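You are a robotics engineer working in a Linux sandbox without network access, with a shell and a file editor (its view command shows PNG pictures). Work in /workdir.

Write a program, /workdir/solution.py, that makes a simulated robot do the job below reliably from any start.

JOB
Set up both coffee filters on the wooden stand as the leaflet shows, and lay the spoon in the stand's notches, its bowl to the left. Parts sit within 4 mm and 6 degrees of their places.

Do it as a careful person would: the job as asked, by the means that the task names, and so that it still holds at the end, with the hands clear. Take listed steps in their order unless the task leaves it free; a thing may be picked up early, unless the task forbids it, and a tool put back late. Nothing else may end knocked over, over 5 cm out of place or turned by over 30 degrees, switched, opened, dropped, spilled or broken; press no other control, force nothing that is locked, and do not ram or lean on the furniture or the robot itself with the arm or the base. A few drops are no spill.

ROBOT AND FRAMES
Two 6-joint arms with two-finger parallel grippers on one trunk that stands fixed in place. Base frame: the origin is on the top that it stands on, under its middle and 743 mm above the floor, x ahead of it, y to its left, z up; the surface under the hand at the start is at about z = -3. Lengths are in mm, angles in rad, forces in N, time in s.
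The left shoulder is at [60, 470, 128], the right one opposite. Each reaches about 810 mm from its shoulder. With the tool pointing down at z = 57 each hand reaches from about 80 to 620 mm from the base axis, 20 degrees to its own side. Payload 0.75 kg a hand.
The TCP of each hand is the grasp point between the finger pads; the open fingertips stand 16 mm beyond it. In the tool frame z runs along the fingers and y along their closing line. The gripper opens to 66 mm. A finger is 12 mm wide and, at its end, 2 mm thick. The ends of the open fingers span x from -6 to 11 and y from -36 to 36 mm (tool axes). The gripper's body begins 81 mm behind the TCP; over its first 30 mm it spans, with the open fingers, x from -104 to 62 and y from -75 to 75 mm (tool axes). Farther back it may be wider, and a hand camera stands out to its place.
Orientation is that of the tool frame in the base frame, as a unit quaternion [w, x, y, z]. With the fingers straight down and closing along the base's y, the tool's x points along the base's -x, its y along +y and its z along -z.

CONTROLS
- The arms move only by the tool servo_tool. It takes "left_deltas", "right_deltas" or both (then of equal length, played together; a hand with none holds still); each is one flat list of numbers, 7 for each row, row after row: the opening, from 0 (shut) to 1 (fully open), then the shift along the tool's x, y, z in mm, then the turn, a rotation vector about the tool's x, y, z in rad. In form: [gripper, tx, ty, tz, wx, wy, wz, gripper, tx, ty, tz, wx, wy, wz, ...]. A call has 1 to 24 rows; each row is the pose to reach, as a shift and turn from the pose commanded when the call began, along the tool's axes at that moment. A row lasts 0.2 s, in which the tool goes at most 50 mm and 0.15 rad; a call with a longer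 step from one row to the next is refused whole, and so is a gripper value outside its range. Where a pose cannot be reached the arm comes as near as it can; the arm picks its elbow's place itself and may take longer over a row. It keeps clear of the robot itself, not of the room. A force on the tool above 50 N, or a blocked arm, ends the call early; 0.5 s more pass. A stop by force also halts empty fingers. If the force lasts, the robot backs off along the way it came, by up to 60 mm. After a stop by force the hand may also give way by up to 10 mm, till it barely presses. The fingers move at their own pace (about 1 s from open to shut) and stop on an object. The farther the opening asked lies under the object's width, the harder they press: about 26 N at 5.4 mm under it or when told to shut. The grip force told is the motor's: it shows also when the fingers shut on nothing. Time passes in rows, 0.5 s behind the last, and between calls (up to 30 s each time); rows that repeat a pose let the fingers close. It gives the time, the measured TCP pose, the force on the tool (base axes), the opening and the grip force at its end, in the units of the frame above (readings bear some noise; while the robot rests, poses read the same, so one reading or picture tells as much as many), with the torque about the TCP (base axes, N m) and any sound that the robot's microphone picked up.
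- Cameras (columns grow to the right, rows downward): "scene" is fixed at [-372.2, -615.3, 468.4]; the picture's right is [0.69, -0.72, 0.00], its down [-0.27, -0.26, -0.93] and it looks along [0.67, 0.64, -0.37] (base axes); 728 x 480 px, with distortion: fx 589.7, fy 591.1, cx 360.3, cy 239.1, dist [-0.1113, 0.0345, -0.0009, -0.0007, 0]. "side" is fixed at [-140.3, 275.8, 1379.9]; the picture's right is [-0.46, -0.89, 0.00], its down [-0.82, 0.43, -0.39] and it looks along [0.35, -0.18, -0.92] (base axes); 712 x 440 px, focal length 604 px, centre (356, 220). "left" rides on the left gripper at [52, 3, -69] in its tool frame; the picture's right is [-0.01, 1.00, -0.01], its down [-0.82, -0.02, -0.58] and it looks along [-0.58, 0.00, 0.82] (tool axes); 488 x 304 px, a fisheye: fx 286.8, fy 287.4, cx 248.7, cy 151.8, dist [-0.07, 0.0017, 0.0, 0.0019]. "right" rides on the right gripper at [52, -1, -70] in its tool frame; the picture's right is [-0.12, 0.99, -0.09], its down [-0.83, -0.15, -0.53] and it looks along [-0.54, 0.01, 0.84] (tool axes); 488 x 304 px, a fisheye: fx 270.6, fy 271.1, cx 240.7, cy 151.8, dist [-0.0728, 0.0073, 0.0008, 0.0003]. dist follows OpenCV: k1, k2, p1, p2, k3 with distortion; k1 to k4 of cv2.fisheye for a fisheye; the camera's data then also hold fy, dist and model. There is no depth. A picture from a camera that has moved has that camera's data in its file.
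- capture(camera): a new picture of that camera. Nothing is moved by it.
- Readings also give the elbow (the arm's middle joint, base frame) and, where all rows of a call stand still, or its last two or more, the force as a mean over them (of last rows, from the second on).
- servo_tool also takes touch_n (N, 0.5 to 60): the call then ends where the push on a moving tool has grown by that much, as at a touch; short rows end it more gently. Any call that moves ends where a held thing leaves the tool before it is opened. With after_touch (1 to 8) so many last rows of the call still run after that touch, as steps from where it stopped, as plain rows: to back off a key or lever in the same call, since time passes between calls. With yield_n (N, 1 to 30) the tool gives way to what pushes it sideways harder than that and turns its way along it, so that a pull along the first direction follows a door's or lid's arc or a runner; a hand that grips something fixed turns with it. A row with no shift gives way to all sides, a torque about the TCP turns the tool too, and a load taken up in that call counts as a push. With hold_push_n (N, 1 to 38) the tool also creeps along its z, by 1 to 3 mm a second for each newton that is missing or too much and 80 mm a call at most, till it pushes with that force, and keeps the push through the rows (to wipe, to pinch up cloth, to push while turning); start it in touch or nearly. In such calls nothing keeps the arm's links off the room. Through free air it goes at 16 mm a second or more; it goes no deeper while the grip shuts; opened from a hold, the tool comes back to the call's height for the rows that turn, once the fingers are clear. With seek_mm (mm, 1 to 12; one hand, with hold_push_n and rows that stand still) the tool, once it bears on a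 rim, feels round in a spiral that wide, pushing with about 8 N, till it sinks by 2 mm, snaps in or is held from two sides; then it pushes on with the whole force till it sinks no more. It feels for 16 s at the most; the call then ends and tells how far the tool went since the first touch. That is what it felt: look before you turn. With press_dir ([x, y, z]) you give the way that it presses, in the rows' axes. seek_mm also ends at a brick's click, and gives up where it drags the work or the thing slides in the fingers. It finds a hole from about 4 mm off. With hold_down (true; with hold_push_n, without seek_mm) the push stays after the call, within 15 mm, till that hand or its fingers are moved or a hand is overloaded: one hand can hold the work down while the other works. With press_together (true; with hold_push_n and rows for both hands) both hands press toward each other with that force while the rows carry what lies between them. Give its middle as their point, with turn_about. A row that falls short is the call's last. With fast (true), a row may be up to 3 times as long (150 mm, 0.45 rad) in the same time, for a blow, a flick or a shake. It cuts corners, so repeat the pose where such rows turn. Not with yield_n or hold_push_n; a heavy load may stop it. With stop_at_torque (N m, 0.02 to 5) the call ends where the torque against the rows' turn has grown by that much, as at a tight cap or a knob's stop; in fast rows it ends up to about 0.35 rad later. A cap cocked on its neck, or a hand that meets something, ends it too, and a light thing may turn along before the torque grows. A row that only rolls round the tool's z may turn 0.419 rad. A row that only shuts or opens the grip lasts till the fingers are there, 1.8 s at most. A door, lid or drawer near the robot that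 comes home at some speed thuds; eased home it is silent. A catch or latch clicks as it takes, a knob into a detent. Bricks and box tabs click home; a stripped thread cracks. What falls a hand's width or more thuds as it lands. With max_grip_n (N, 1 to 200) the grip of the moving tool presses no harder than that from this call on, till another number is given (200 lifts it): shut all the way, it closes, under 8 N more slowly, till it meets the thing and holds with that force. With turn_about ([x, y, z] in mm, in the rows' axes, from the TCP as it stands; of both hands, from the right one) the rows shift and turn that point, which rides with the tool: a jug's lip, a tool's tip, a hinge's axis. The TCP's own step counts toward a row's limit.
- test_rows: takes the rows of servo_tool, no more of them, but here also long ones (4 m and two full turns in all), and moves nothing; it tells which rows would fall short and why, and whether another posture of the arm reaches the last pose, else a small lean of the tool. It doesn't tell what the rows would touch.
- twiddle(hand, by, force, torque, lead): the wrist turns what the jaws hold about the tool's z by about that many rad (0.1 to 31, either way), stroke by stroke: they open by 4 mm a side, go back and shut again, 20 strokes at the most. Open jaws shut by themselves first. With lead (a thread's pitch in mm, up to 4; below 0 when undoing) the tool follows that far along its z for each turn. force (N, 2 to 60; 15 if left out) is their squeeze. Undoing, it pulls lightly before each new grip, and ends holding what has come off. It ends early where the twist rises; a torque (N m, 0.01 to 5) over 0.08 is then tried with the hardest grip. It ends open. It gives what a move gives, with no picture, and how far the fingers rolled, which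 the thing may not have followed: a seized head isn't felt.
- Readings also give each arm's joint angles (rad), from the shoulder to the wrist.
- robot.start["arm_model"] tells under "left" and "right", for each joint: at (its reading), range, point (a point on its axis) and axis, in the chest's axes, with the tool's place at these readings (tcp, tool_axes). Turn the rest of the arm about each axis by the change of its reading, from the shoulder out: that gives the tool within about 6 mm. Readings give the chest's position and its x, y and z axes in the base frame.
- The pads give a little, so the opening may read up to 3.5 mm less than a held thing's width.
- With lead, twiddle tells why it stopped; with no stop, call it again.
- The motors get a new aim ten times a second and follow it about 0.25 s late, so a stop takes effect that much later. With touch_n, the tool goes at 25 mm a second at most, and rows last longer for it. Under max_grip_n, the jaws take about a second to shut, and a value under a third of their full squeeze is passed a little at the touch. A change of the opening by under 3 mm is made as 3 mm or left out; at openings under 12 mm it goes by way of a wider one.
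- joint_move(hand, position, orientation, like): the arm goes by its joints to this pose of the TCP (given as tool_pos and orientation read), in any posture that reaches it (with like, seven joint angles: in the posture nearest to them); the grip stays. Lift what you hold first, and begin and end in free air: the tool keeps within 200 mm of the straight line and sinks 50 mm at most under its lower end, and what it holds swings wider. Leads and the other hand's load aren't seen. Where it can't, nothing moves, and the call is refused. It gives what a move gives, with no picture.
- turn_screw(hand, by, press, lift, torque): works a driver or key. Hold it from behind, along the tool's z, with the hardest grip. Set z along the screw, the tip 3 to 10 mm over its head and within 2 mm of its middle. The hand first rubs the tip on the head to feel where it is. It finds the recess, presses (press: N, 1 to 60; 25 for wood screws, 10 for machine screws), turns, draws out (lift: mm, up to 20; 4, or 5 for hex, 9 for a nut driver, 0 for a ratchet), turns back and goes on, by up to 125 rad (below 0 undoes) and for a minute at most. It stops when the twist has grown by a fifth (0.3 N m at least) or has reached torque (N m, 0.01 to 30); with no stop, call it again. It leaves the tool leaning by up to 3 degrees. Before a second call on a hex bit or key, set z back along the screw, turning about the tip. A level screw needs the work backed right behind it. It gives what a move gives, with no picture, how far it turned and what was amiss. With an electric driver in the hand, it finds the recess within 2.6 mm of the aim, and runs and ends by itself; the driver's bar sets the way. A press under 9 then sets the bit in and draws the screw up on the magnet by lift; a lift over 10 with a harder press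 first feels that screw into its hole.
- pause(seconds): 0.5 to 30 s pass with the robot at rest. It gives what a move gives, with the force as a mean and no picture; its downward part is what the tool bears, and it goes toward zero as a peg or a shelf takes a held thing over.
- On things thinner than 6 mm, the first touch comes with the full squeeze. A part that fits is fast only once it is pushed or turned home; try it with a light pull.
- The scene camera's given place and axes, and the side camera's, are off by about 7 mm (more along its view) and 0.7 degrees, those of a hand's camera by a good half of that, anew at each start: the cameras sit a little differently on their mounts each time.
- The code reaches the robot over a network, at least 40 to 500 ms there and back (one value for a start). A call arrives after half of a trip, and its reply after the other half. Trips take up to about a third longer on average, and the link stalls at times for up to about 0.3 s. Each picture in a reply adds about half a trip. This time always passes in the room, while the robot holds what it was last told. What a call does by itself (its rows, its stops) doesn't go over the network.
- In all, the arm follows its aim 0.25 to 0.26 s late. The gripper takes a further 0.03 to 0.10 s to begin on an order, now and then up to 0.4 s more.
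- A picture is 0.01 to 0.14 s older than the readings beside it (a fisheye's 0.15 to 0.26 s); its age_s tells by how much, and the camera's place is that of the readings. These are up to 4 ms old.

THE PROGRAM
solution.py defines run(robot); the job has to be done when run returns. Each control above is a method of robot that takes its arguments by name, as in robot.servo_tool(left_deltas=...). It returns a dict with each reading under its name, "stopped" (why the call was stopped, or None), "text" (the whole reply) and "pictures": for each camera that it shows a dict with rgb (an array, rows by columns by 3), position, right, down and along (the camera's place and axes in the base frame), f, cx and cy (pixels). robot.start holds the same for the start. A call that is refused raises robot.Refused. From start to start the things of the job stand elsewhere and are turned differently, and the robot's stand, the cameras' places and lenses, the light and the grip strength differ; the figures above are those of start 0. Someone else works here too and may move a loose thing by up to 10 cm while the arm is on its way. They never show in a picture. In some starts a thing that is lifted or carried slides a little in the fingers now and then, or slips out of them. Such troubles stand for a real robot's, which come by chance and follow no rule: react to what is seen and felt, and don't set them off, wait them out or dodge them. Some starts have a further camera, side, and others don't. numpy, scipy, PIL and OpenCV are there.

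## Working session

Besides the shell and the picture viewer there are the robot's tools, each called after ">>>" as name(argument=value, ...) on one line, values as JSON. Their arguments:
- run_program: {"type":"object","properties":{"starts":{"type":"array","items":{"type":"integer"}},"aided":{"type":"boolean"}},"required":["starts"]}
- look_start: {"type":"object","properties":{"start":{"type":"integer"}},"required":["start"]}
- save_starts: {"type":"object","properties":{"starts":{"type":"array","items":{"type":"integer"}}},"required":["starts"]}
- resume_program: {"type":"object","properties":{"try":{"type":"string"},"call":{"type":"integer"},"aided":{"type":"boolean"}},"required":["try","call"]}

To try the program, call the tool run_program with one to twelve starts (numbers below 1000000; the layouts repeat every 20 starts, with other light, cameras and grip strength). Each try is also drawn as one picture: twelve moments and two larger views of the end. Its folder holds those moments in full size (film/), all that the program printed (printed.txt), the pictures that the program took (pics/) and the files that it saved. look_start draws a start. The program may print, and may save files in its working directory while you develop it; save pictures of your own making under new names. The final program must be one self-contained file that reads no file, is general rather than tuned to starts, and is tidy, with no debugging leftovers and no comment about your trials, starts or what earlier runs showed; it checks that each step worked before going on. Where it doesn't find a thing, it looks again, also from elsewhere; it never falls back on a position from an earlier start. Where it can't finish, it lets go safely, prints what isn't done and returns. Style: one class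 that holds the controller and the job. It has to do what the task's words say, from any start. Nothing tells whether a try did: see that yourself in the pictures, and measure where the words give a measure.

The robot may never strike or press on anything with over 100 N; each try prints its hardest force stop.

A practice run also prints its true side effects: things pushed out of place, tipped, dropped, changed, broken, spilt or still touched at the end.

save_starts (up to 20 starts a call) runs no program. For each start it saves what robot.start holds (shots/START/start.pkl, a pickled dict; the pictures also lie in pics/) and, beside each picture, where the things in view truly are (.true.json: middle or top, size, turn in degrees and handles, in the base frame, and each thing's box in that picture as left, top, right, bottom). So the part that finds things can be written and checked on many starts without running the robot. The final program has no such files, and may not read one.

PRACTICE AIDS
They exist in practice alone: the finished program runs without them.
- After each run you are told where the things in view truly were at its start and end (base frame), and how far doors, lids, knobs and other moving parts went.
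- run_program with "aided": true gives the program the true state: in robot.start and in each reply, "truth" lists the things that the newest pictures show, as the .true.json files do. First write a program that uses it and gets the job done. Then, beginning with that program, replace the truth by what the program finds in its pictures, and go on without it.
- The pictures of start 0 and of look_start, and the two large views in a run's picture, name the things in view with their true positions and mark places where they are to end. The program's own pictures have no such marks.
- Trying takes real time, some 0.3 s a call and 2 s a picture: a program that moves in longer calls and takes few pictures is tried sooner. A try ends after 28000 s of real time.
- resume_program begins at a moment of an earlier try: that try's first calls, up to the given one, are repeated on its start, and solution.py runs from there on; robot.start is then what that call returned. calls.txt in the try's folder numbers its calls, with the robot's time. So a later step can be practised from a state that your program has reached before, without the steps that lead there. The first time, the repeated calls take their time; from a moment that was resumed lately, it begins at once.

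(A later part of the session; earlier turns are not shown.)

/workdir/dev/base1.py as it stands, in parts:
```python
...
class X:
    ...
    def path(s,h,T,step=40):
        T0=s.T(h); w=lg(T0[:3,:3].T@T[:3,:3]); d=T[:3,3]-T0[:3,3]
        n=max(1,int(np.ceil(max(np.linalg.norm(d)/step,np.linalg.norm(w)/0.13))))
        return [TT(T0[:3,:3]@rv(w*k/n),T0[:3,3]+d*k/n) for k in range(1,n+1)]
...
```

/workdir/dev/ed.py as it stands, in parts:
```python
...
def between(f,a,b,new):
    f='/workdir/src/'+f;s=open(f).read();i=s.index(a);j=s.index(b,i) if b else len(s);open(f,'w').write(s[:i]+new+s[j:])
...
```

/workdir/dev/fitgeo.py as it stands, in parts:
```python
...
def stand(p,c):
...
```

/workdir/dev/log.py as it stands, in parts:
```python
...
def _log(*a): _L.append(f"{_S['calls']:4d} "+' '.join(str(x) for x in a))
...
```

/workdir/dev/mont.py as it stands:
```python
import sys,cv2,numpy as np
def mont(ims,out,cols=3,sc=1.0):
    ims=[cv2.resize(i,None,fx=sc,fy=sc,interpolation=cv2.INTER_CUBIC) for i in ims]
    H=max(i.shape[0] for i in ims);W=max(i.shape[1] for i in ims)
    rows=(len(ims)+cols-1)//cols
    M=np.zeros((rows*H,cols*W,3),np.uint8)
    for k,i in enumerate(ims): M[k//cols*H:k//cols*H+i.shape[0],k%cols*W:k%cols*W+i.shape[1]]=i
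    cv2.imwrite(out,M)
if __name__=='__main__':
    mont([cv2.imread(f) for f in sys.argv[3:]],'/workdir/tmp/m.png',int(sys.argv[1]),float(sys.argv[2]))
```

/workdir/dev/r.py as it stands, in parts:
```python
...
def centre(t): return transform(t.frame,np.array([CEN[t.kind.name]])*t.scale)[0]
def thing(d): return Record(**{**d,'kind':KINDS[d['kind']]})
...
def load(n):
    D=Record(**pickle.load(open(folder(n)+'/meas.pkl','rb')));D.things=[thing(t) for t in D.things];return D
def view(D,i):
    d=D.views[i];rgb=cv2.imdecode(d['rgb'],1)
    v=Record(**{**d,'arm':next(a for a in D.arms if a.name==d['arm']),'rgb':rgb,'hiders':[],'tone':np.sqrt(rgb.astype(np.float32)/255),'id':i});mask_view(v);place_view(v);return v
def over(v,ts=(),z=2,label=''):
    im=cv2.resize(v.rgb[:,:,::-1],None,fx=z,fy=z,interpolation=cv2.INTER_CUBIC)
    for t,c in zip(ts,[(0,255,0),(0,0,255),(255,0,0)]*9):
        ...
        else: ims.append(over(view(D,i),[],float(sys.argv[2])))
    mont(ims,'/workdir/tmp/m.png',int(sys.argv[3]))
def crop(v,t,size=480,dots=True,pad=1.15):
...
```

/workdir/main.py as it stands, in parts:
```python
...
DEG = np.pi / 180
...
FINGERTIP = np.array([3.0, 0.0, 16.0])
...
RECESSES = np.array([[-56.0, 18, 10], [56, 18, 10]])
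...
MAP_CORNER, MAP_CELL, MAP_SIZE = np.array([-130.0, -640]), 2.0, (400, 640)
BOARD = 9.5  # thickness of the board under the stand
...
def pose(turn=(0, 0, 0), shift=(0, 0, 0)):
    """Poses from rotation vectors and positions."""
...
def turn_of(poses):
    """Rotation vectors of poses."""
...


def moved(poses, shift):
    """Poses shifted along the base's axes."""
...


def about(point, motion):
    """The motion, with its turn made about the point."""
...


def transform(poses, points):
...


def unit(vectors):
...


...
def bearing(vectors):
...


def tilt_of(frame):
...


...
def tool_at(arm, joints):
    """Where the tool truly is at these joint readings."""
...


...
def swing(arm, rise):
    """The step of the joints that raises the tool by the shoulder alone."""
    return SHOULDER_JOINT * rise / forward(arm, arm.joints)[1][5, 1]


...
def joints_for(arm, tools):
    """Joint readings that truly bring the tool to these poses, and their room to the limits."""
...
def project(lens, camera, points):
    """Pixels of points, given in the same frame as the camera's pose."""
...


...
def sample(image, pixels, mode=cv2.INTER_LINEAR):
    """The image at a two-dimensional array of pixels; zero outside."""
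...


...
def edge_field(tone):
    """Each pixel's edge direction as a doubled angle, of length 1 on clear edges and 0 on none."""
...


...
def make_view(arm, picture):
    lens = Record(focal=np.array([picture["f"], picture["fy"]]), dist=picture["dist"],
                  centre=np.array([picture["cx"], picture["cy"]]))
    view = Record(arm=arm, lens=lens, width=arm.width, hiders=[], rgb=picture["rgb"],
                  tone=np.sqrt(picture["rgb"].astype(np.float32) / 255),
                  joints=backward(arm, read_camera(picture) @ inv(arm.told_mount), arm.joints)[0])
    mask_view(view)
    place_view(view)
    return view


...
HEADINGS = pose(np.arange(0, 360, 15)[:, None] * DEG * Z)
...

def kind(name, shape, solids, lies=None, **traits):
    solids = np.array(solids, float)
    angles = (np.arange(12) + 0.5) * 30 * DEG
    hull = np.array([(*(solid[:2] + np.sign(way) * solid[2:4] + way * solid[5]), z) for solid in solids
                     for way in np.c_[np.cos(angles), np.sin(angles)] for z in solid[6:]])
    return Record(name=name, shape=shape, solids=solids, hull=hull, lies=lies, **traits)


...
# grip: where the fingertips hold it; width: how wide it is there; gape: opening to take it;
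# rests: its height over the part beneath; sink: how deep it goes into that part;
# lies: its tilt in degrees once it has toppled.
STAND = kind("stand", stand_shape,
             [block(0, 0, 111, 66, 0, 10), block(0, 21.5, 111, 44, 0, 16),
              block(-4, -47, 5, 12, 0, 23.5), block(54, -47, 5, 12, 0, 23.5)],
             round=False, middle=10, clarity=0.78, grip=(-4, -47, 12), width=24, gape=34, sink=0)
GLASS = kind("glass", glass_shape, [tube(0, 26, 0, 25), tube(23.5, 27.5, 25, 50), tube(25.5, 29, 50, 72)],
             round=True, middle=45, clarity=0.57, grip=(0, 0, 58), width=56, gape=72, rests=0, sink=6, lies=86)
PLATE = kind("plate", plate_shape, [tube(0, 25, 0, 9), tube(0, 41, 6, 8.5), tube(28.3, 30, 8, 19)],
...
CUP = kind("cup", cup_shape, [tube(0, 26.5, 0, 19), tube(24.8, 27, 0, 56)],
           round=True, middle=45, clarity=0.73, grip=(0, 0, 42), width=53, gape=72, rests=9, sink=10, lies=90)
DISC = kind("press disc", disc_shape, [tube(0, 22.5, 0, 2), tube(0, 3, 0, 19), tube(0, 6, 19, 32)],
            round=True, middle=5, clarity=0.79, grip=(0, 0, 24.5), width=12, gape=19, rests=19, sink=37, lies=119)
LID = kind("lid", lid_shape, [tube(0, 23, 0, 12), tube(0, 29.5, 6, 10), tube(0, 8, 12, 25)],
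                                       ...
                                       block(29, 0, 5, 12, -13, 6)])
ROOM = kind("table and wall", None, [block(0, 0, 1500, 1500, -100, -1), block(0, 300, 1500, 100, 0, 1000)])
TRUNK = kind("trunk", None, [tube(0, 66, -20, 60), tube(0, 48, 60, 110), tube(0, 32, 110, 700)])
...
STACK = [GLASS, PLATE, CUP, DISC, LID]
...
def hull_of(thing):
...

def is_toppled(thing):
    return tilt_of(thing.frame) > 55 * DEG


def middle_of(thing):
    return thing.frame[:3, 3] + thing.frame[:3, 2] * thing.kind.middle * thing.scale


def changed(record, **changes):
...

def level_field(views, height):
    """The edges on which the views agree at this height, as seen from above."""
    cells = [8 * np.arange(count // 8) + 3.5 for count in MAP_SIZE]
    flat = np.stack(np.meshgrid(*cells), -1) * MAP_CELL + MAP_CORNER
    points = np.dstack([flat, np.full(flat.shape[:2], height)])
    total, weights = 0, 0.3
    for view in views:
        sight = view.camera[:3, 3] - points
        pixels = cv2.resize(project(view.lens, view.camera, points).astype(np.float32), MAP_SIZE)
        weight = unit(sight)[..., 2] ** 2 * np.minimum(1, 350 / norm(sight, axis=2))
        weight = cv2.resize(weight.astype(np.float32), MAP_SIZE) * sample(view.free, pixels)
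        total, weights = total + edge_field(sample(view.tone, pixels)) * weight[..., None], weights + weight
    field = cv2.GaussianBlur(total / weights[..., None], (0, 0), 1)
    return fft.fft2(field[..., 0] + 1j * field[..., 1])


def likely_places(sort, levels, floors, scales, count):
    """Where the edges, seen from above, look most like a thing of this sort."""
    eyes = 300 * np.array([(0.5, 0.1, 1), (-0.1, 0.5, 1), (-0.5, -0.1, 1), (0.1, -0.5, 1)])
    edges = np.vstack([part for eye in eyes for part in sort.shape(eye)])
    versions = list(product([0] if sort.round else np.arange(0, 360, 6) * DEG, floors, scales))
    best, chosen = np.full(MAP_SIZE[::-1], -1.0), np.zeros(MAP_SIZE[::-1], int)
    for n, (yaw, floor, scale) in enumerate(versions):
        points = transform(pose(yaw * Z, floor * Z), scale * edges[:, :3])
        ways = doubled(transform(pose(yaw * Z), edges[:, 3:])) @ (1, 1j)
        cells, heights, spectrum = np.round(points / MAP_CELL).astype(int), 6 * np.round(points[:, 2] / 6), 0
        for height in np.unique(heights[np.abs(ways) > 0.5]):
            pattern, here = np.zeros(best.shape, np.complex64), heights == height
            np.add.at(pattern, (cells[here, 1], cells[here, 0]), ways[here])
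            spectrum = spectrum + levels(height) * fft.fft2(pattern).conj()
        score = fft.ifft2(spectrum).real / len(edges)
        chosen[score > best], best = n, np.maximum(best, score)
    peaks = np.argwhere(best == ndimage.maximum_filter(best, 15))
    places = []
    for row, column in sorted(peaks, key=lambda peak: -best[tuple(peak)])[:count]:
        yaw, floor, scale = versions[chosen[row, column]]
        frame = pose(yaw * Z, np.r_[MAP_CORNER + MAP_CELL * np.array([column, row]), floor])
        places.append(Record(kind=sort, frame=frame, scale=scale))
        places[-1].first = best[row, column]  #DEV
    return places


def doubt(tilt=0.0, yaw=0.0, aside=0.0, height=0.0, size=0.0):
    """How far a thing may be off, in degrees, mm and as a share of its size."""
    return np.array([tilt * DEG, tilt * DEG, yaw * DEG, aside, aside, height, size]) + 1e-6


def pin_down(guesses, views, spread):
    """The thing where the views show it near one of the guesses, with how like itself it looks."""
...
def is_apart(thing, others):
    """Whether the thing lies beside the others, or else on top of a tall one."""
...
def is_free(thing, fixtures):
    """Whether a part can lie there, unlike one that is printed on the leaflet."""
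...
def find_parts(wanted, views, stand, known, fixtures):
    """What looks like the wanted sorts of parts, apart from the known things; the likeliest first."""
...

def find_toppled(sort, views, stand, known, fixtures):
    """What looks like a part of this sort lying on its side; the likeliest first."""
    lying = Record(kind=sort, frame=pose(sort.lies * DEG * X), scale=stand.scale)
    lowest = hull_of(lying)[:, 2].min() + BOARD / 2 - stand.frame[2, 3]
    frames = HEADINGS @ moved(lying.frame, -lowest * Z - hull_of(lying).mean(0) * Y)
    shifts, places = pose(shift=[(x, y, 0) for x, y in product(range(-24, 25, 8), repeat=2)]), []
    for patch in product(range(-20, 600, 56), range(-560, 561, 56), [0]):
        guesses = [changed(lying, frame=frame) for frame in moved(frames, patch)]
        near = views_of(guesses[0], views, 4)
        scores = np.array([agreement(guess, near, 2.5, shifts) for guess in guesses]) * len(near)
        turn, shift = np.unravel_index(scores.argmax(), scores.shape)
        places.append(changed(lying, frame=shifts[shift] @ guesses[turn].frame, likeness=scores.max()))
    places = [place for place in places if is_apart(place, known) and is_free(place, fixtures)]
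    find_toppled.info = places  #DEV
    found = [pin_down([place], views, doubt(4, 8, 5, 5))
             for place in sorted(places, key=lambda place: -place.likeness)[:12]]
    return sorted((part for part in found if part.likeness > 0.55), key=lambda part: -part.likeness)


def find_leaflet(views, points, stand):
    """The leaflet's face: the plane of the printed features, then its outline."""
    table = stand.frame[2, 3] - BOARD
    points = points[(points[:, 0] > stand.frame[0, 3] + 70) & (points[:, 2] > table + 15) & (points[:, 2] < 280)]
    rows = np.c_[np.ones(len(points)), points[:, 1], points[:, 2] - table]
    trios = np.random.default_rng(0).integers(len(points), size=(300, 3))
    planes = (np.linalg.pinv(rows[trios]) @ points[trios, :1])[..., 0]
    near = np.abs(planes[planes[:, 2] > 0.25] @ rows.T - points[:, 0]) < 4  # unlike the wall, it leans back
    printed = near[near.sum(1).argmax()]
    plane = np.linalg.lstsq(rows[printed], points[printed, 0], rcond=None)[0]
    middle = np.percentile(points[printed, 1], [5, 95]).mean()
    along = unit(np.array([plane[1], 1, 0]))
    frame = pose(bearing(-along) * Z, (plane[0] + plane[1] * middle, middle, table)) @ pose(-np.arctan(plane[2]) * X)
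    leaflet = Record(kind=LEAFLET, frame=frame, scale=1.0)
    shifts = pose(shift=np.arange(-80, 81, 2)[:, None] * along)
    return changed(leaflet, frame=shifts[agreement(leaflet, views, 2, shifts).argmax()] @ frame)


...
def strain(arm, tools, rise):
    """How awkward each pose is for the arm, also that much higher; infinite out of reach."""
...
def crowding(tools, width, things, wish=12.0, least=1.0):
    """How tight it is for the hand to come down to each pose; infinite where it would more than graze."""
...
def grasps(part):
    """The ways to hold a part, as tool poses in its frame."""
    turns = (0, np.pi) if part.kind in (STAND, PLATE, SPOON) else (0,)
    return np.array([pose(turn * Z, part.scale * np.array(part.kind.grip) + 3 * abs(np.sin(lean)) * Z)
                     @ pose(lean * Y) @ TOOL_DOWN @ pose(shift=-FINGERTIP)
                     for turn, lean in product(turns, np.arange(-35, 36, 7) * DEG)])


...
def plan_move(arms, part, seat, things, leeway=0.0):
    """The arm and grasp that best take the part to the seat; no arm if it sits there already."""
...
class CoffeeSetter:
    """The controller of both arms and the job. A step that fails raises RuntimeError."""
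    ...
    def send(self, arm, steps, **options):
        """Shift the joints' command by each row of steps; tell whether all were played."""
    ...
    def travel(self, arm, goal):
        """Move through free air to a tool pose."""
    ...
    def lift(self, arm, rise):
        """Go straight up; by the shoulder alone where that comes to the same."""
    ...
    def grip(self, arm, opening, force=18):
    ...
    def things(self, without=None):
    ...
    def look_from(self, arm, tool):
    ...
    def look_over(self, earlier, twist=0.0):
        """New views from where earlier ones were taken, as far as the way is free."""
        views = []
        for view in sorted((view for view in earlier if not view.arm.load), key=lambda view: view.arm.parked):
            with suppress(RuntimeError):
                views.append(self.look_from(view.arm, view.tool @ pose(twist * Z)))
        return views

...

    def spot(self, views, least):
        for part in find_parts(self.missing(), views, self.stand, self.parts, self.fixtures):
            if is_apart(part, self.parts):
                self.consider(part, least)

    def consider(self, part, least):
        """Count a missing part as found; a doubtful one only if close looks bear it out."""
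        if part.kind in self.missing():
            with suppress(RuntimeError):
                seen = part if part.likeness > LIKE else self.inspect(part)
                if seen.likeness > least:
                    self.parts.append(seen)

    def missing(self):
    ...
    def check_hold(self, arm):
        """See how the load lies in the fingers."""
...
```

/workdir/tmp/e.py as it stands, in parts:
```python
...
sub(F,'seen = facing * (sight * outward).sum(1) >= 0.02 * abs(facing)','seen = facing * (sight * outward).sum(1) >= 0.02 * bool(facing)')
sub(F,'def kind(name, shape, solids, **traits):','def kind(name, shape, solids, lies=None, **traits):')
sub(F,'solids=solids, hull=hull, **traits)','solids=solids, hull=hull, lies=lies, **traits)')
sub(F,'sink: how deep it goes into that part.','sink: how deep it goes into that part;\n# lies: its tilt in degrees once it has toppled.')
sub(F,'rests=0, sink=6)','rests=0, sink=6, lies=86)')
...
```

```bash
cd /workdir/dev; cat > t3.py <<'E'
from r import *
D=load('29_44');st=next(t for t in D.things if t.kind is STAND);fx=[t for t in D.things if t.kind.name in('trunk','shoulder','leaflet','table and wall')]
known=[thing(t) for t in [m for m in D.meas if m['views'][-1]<38 and m['prior']['kind']=='glass'][-1]['others'] if t['kind']!='stand']
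O=[view(D,i) for i in range(32)];ims=[]
def mosaic(views,h):
    flat=np.stack(np.meshgrid(*[np.arange(0,c,2) for c in MAP_SIZE]),-1)*MAP_CELL+MAP_CORNER;P=np.dstack([flat,np.full(flat.shape[:2],h)])
    return [(sample(v.tone,u),sample(v.free,u)*unit(v.camera[:3,3]-P)[...,2]**2) for v in views for u in [project(v.lens,v.camera,P)]]
for a,b in((38,43),(45,77),(77,109)):
    V=[view(D,i) for i in range(a,b)];B=[min(O,key=lambda o:norm((o.tool-v.tool)[:3,3])+30*norm(turn_of(o.tool@inv(v.tool)))) for v in V]
    k=[norm((o.tool-v.tool)[:3,3])<12 for o,v in zip(B,V)];V=[v for v,x in zip(V,k) if x];B=[v for v,x in zip(B,k) if x]
    if not V: continue
    lie=pose(86*DEG*X,26.5*Z)@pose(shift=-36*Z)
    sort=Record(round=False,shape=lambda eye:[np.c_[transform(lie,e[:,:3]),e[:,3:]@lie[:3,:3].T] for e in GLASS.shape(transform(inv(lie),eye[None])[0])])
    t0=time.time();L=likely_places(sort,cache(lambda h:level_field(V,h)-level_field(B,h)),st.frame[2,3]+np.array([-9,0]),[st.scale],40)
    L=[changed(p,kind=GLASS,frame=p.frame@lie) for p in L];L=[p for p in L if is_apart(p,known) and is_free(p,fx)]
    print(len(V),f'  level {time.time()-t0:.0f}s',[(*centre(p).round().astype(int)[:2].tolist(),round(bearing(p.frame[:3,2])/DEG),round(float(p.first),2)) for p in L[:5]],[k for k,p in enumerate(L) if norm(centre(p)[:2]-(187,-256))<25])
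    T=W=0
    for (x,w),(y,u) in zip(mosaic(V,25),mosaic(B,25)): T=T+(x-y)*(w*u)[...,None];W=W+w*u
    d=norm(cv2.GaussianBlur(T/(W+.2)[...,None],(0,0),2.5),axis=2);ims.append(cv2.cvtColor(np.uint8(np.clip(d*1200,0,255)),8).transpose(1,0,2)[::-1,::-1].copy())
mont(ims,'/workdir/tmp/m.png',3)
E
python3 t3.py
```

```text
5   level 5s [(185, -257, -138, 0.15), (149, -231, 132, 0.14), (209, -240, 174, 0.12), (265, -236, -6, 0.11), (208, -201, 78, 0.11)] [0, 5]
24   level 14s [(185, -257, -138, 0.13), (186, 465, -84, 0.12), (263, -236, 0, 0.11), (211, -240, 174, 0.11), (196, 499, -90, 0.11)] [0]
10   level 8s [(465, 595, 36, 0.12), (491, 611, 30, 0.12), (228, -171, 66, 0.11), (278, -187, -78, 0.1), (-90, 15, -72, 0.1)] [8]
```

View /workdir/tmp/m.png

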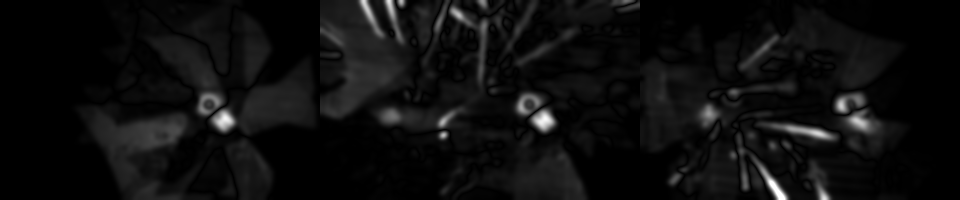

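```bash
cd /workdir && python3 - <<'E'
import sys; sys.path.insert(0,'dev'); from ed import *
between(N,"def level_field(","def likely_places",'''def from_above(view, height):
    """The view as it lies on the map at this height, and how well it shows each cell."""
    cells = [8 * np.arange(count // 8) + 3.5 for count in MAP_SIZE]
    flat = np.stack(np.meshgrid(*cells), -1) * MAP_CELL + MAP_CORNER
    points = np.dstack([flat, np.full(flat.shape[:2], height)])
    sight = view.camera[:3, 3] - points
    weight = unit(sight)[..., 2] ** 2 * np.minimum(1, 350 / norm(sight, axis=2))
    pixels, weight = (cv2.resize(coarse.astype(np.float32), MAP_SIZE)
                      for coarse in (project(view.lens, view.camera, points), weight))
    return sample(view.tone, pixels), (weight * sample(view.free, pixels))[..., None]


def level_field(views, height):
    """The spectrum of the edges on which the views agree at this height, as seen from above."""
    total, weights = 0, 0.3
    for view in views:
        tone, weight = from_above(view, height)
        total, weights = total + edge_field(tone) * weight, weights + weight
    field = cv2.GaussianBlur(total / weights, (0, 0), 1)
    return fft.fft2(field[..., 0] + 1j * field[..., 1])


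def peaks_of(scores, count):
    """The highest peaks on the map, each as its cell and its place."""
    cells = map(tuple, np.argwhere(scores == ndimage.maximum_filter(scores, 15)))
    return [(cell, MAP_CORNER + MAP_CELL * np.array(cell[::-1]))
            for cell in sorted(cells, key=lambda cell: -scores[cell])[:count]]


''')
between(N,"    peaks = np.argwhere(best ==","def doubt(",'''    places = []
    for cell, place in peaks_of(best, count):
        yaw, floor, scale = versions[chosen[cell]]
        places.append(Record(kind=sort, frame=pose(yaw * Z, np.r_[place, floor]), scale=scale))
    return places


''')
between(N,"def find_toppled(","def find_leaflet",'''def find_fallen(sort, views, stand, known, fixtures):
    """What looks like a round part that leans or lies, where the views differ from those that they repeat."""
    total, weights, found = 0, 0.1, []
    for view in views:
        (now, weight), (before, earlier) = (from_above(one, stand.frame[2, 3] + 20) for one in (view, view.repeats))
        total, weights = total + (now - before) * weight * earlier, weights + weight * earlier
    attitudes = [Record(kind=sort, frame=heading @ pose(tilt * DEG * X), scale=stand.scale)
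                 for tilt, heading in product((88, 35), HEADINGS[::3])]
    for _, place in peaks_of(norm(cv2.GaussianBlur(total / weights, (0, 0), 6), axis=2), 6):
        guesses = [set_on(part, np.r_[place, stand.frame[2, 3] - BOARD / 2]) for part in attitudes]
        if is_apart(guesses[0], known) and is_free(guesses[0], fixtures):
            found.append(pin_down(guesses, views, doubt(4, 12, 5, 4)))
    return sorted((part for part in found if part.likeness > 0.55), key=lambda part: -part.likeness)


''')
between(F,"def is_toppled(","def middle_of",'''def set_on(thing, place):
    """The thing, shifted to rest on the place."""
    hull = hull_of(thing)
    return changed(thing, frame=moved(thing.frame, place - hull.min(0) - np.ptp(hull, axis=0) / 2 * (X + Y)))


''')
sub(F,"def kind(name, shape, solids, lies=None, **traits):","def kind(name, shape, solids, **traits):")
sub(F,"hull=hull, lies=lies, **traits","hull=hull, **traits")
sub(F,"goes into that part;\n# lies: its tilt in degrees once it has toppled.","goes into that part.")
for x in (", lies=86",", lies=90",", lies=119"): sub(F,x,"")
sub(P,"""    return np.array([pose(turn * Z, part.scale""","""    steepest = 49 if tilt_of(part.frame) > 55 * DEG else 35
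    return np.array([pose(turn * Z, part.scale""")
sub(P,"np.arange(-35, 36, 7) * DEG","np.arange(-steepest, steepest + 1, 7) * DEG")
sub(G,"hiders=[], rgb=","hiders=[], repeats=None, rgb=")
sub(C,"views.append(self.look_from(view.arm, view.tool @ pose(twist * Z)))","views.append(changed(self.look_from(view.arm, view.tool @ pose(twist * Z)), repeats=view))")
between(C,"    def spot(","    def consider",'''    def spot(self, views, least):
        """Look in the views for the missing parts: upright at first, then fallen over."""
        def fallen():
            for sort in STACK:
                if sort in self.missing() and views[0].repeats:
                    yield from find_fallen(sort, views, *surroundings)

        surroundings = self.stand, self.parts, self.fixtures
        for part in chain(find_parts(self.missing(), views, *surroundings), fallen()) if views else ():
            if is_apart(part, self.parts):
                self.consider(part, least)

''')
E
./mk dev/log.py; grep -n "is_toppled\|\.lies" main.py; cd dev; cat > t3.py <<'E'
from r import *
D=load('29_44');st=next(t for t in D.things if t.kind is STAND);fx=[t for t in D.things if t.kind.name in('trunk','shoulder','leaflet','table and wall')]
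known=[thing(t) for t in [m for m in D.meas if m['views'][-1]<38 and m['prior']['kind']=='glass'][-1]['others'] if t['kind']!='stand']
O=[view(D,i) for i in range(32)]
for a,b in((45,77),(38,43)):
    V=[view(D,i) for i in range(a,b)]
    for v in V: v.repeats=min(O,key=lambda o:norm((o.tool-v.tool)[:3,3])+30*norm(turn_of(o.tool@inv(v.tool))))
    t0=time.time();P=find_fallen(GLASS,V,st,known,fx);print(f'{time.time()-t0:.0f}s',[(centre(p).round().astype(int).tolist(),round(bearing(p.frame[:3,2])/DEG),round(float(p.likeness),2)) for p in P[:4]])
seat=st.frame@pose(shift=st.scale*RECESSES[1])
for y in range(0,360,45):
    g=changed(P[0],frame=about(centre(P[0]),pose(y*DEG*Z))@P[0].frame);m=plan_move(D.arms,g,seat,[st]+known+fx);t=g.frame@m.hold
    print(y,m.arm.name,f'{m.cost:.0f} pick lean {np.arccos(-t[2,2])/DEG:.0f} place lean {np.arccos(-m.hold[2,2])/DEG:.0f}',joints_for(m.arm,t)[0]/DEG)
E
python3 t3.py; cd ..; grep -B3 "STOP" runs/02[5-9]*/log.txt runs/030*/log.txt | sed 's/runs.0//;s/_start/_/;s/.log.txt.//;s/  */ /g' | cut -c1-75 | tail -32
```

```text
5s [([186, -256, 33], -137, 0.74)]
9s [([187, -256, 33], -137, 0.74), ([130, -57, 23], 174, 0.57)]
0 right 39 pick lean 60 place lean 42 [114.5   3.5 155.1 -66.2  67.5  99.8]
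45 right 51 pick lean 45 place lean 49 [ 16.4  -6.1 150.   50.8  60.4 -98.1]
90 right 7 pick lean 53 place lean 35 [ 18.2  11.5 133.1  40.9  75.9  45.1]
135 right 6 pick lean 66 place lean 21 [  33.4   32.2  105.8   26.4  102.7 -146.3]
180 right 5 pick lean 59 place lean 28 [  55.3   35.    94.1    2.9  109.4 -161.4]
225 right 29 pick lean 53 place lean 35 [ 67.6  30.6  98.2  -8.6 103.7 151.2]
270 right 11 pick lean 59 place lean 28 [ 92.6  24.2 116.  -34.5  90.7 -26.9]
315 right 37 pick lean 52 place lean 35 [107.4   3.6 145.  -54.3  66.9 -35. ]
25_9 646 meas press disc [93] like 0.85 d [-0.5 -1.3 0.1] tilt 23.8>23.7
25_9 651 meas press disc [94] like 0.82 d [-0.1 -0.2 -0. ] tilt 0.9>0.6
25_9 651 meas stand [94] like 0.33 d [ 1.8 -0.6 -0.7] tilt 0.0>0.0
25_9 654 STOP stopped in row 17 (right hand): the held thing left the tool;
--
27_19 775 grip 0 -> 14.1 17.8 [0. 0. 0.]
27_19 776 lift 25 n1 went [ 0.3 0.1 25.8]
27_19 778 meas lid [103] like 1.06 d [ 0.2 0.1 -0.2] tilt 0.6>0.8
27_19 780 STOP stopped in row 15 (left hand): the held thing left the tool;
--
27_27 978 meas cup [116] like 0.00 d [0. 0. 0.] tilt 0.6>0.6
27_27 978 meas press disc [116] like 0.00 d [0. 0. 0.] tilt 0.7>0.7
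27_27 989 meas stand [117, 118] like 0.92 d [-0.1 -0.3 -0.3] tilt 0.0>0.0
27_27 994 STOP stopped in row 20 (right hand): the held thing left the tool
--
29_44 138 grip 0 -> 58.0 16.4 [ 0.1 -0.2 -1.3]
29_44 139 lift 25 n1 went [ 1.3 1. 24.3]
29_44 141 meas glass [36] like 1.10 d [ 0.2 0.2 -0.2] tilt 3.9>3.9
29_44 142 STOP stopped in row 7 (right hand): the held thing left the tool;
```

```bash
cd /workdir && cat > dev/drop.py <<'E'


# ---- dev hook (before log.py): drops or tips parts to practise recovery
_follow=CoffeeSetter.follow;_travel=CoffeeSetter.travel;_pick=CoffeeSetter.pick;_D=Record(rng=None,trav=False)
def _setup(self):
    if _D.rng is None:
        seed=int(abs(sum(self.robot.start['left_tool_pos'])*10+self.robot.start['pictures']['scene']['f']*10));_D.rng=np.random.default_rng(seed)
        _D.tip=['glass','cup'] if seed%5<2 else []
        _D.drop=[] if _D.tip else list(_D.rng.choice(['glass','plate','cup','press disc','lid','spoon'],3,replace=False))
        _log('HOOK tip',_D.tip,'drop',[str(d) for d in _D.drop])
def _open(self,arm):
    self.grip(arm,min(arm.width+12,66));self.send(arm,np.zeros((5,6)));self.grip(arm,0)
def _t(self,arm,goal):
    _setup(self);_D.trav=True
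    try: return _travel(self,arm,goal)
    finally: _D.trav=False
def _f(self,arm,path):
    if _D.trav and arm.load and arm.load.kind.name in _D.drop and len(path)>8:
        _D.drop.remove(arm.load.kind.name);_follow(self,arm,path[:_D.rng.integers(2,len(path))])
        _log('HOOK DROP',arm.load.kind.name,(tool_at(arm,arm.joints)@inv(arm.hold))[:3,3]);_open(self,arm);return False
    return _follow(self,arm,path)
def _p(self,arm,thing,hold):
    _pick(self,arm,thing,hold)
    if thing.kind.name in _D.tip:
        _D.tip.remove(thing.kind.name);T=tool_at(arm,arm.joints);c=transform(T,FINGERTIP[None])[0]
        G=np.array([about(c,pose(y*DEG*Z,-(c[2]-self.stand.frame[2,3]-58)*Z))@T@about(FINGERTIP,pose(s*58*DEG*Y)) for s in(-1,1) for y in range(0,360,30)])
        k=strain(arm,G,60)/10+crowding(G,66,self.things(thing))+_D.rng.random(len(G))*5
        self.travel(arm,G[k.argmin()]);_log('HOOK TIP',thing.kind.name);self.grip(arm,66);self.lift(arm,70);self.grip(arm,0);self.check_hold(arm)
CoffeeSetter.follow=_f;CoffeeSetter.travel=_t;CoffeeSetter.pick=_p
_persist=CoffeeSetter.persist
CoffeeSetter.persist=lambda self,stage,patience:_persist(self,stage,min(patience,4))
E
./mk dev/drop.py dev/log.py; rm -rf tmp/src_031; cp -r src tmp/src_031
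```

```text
(no output)
```

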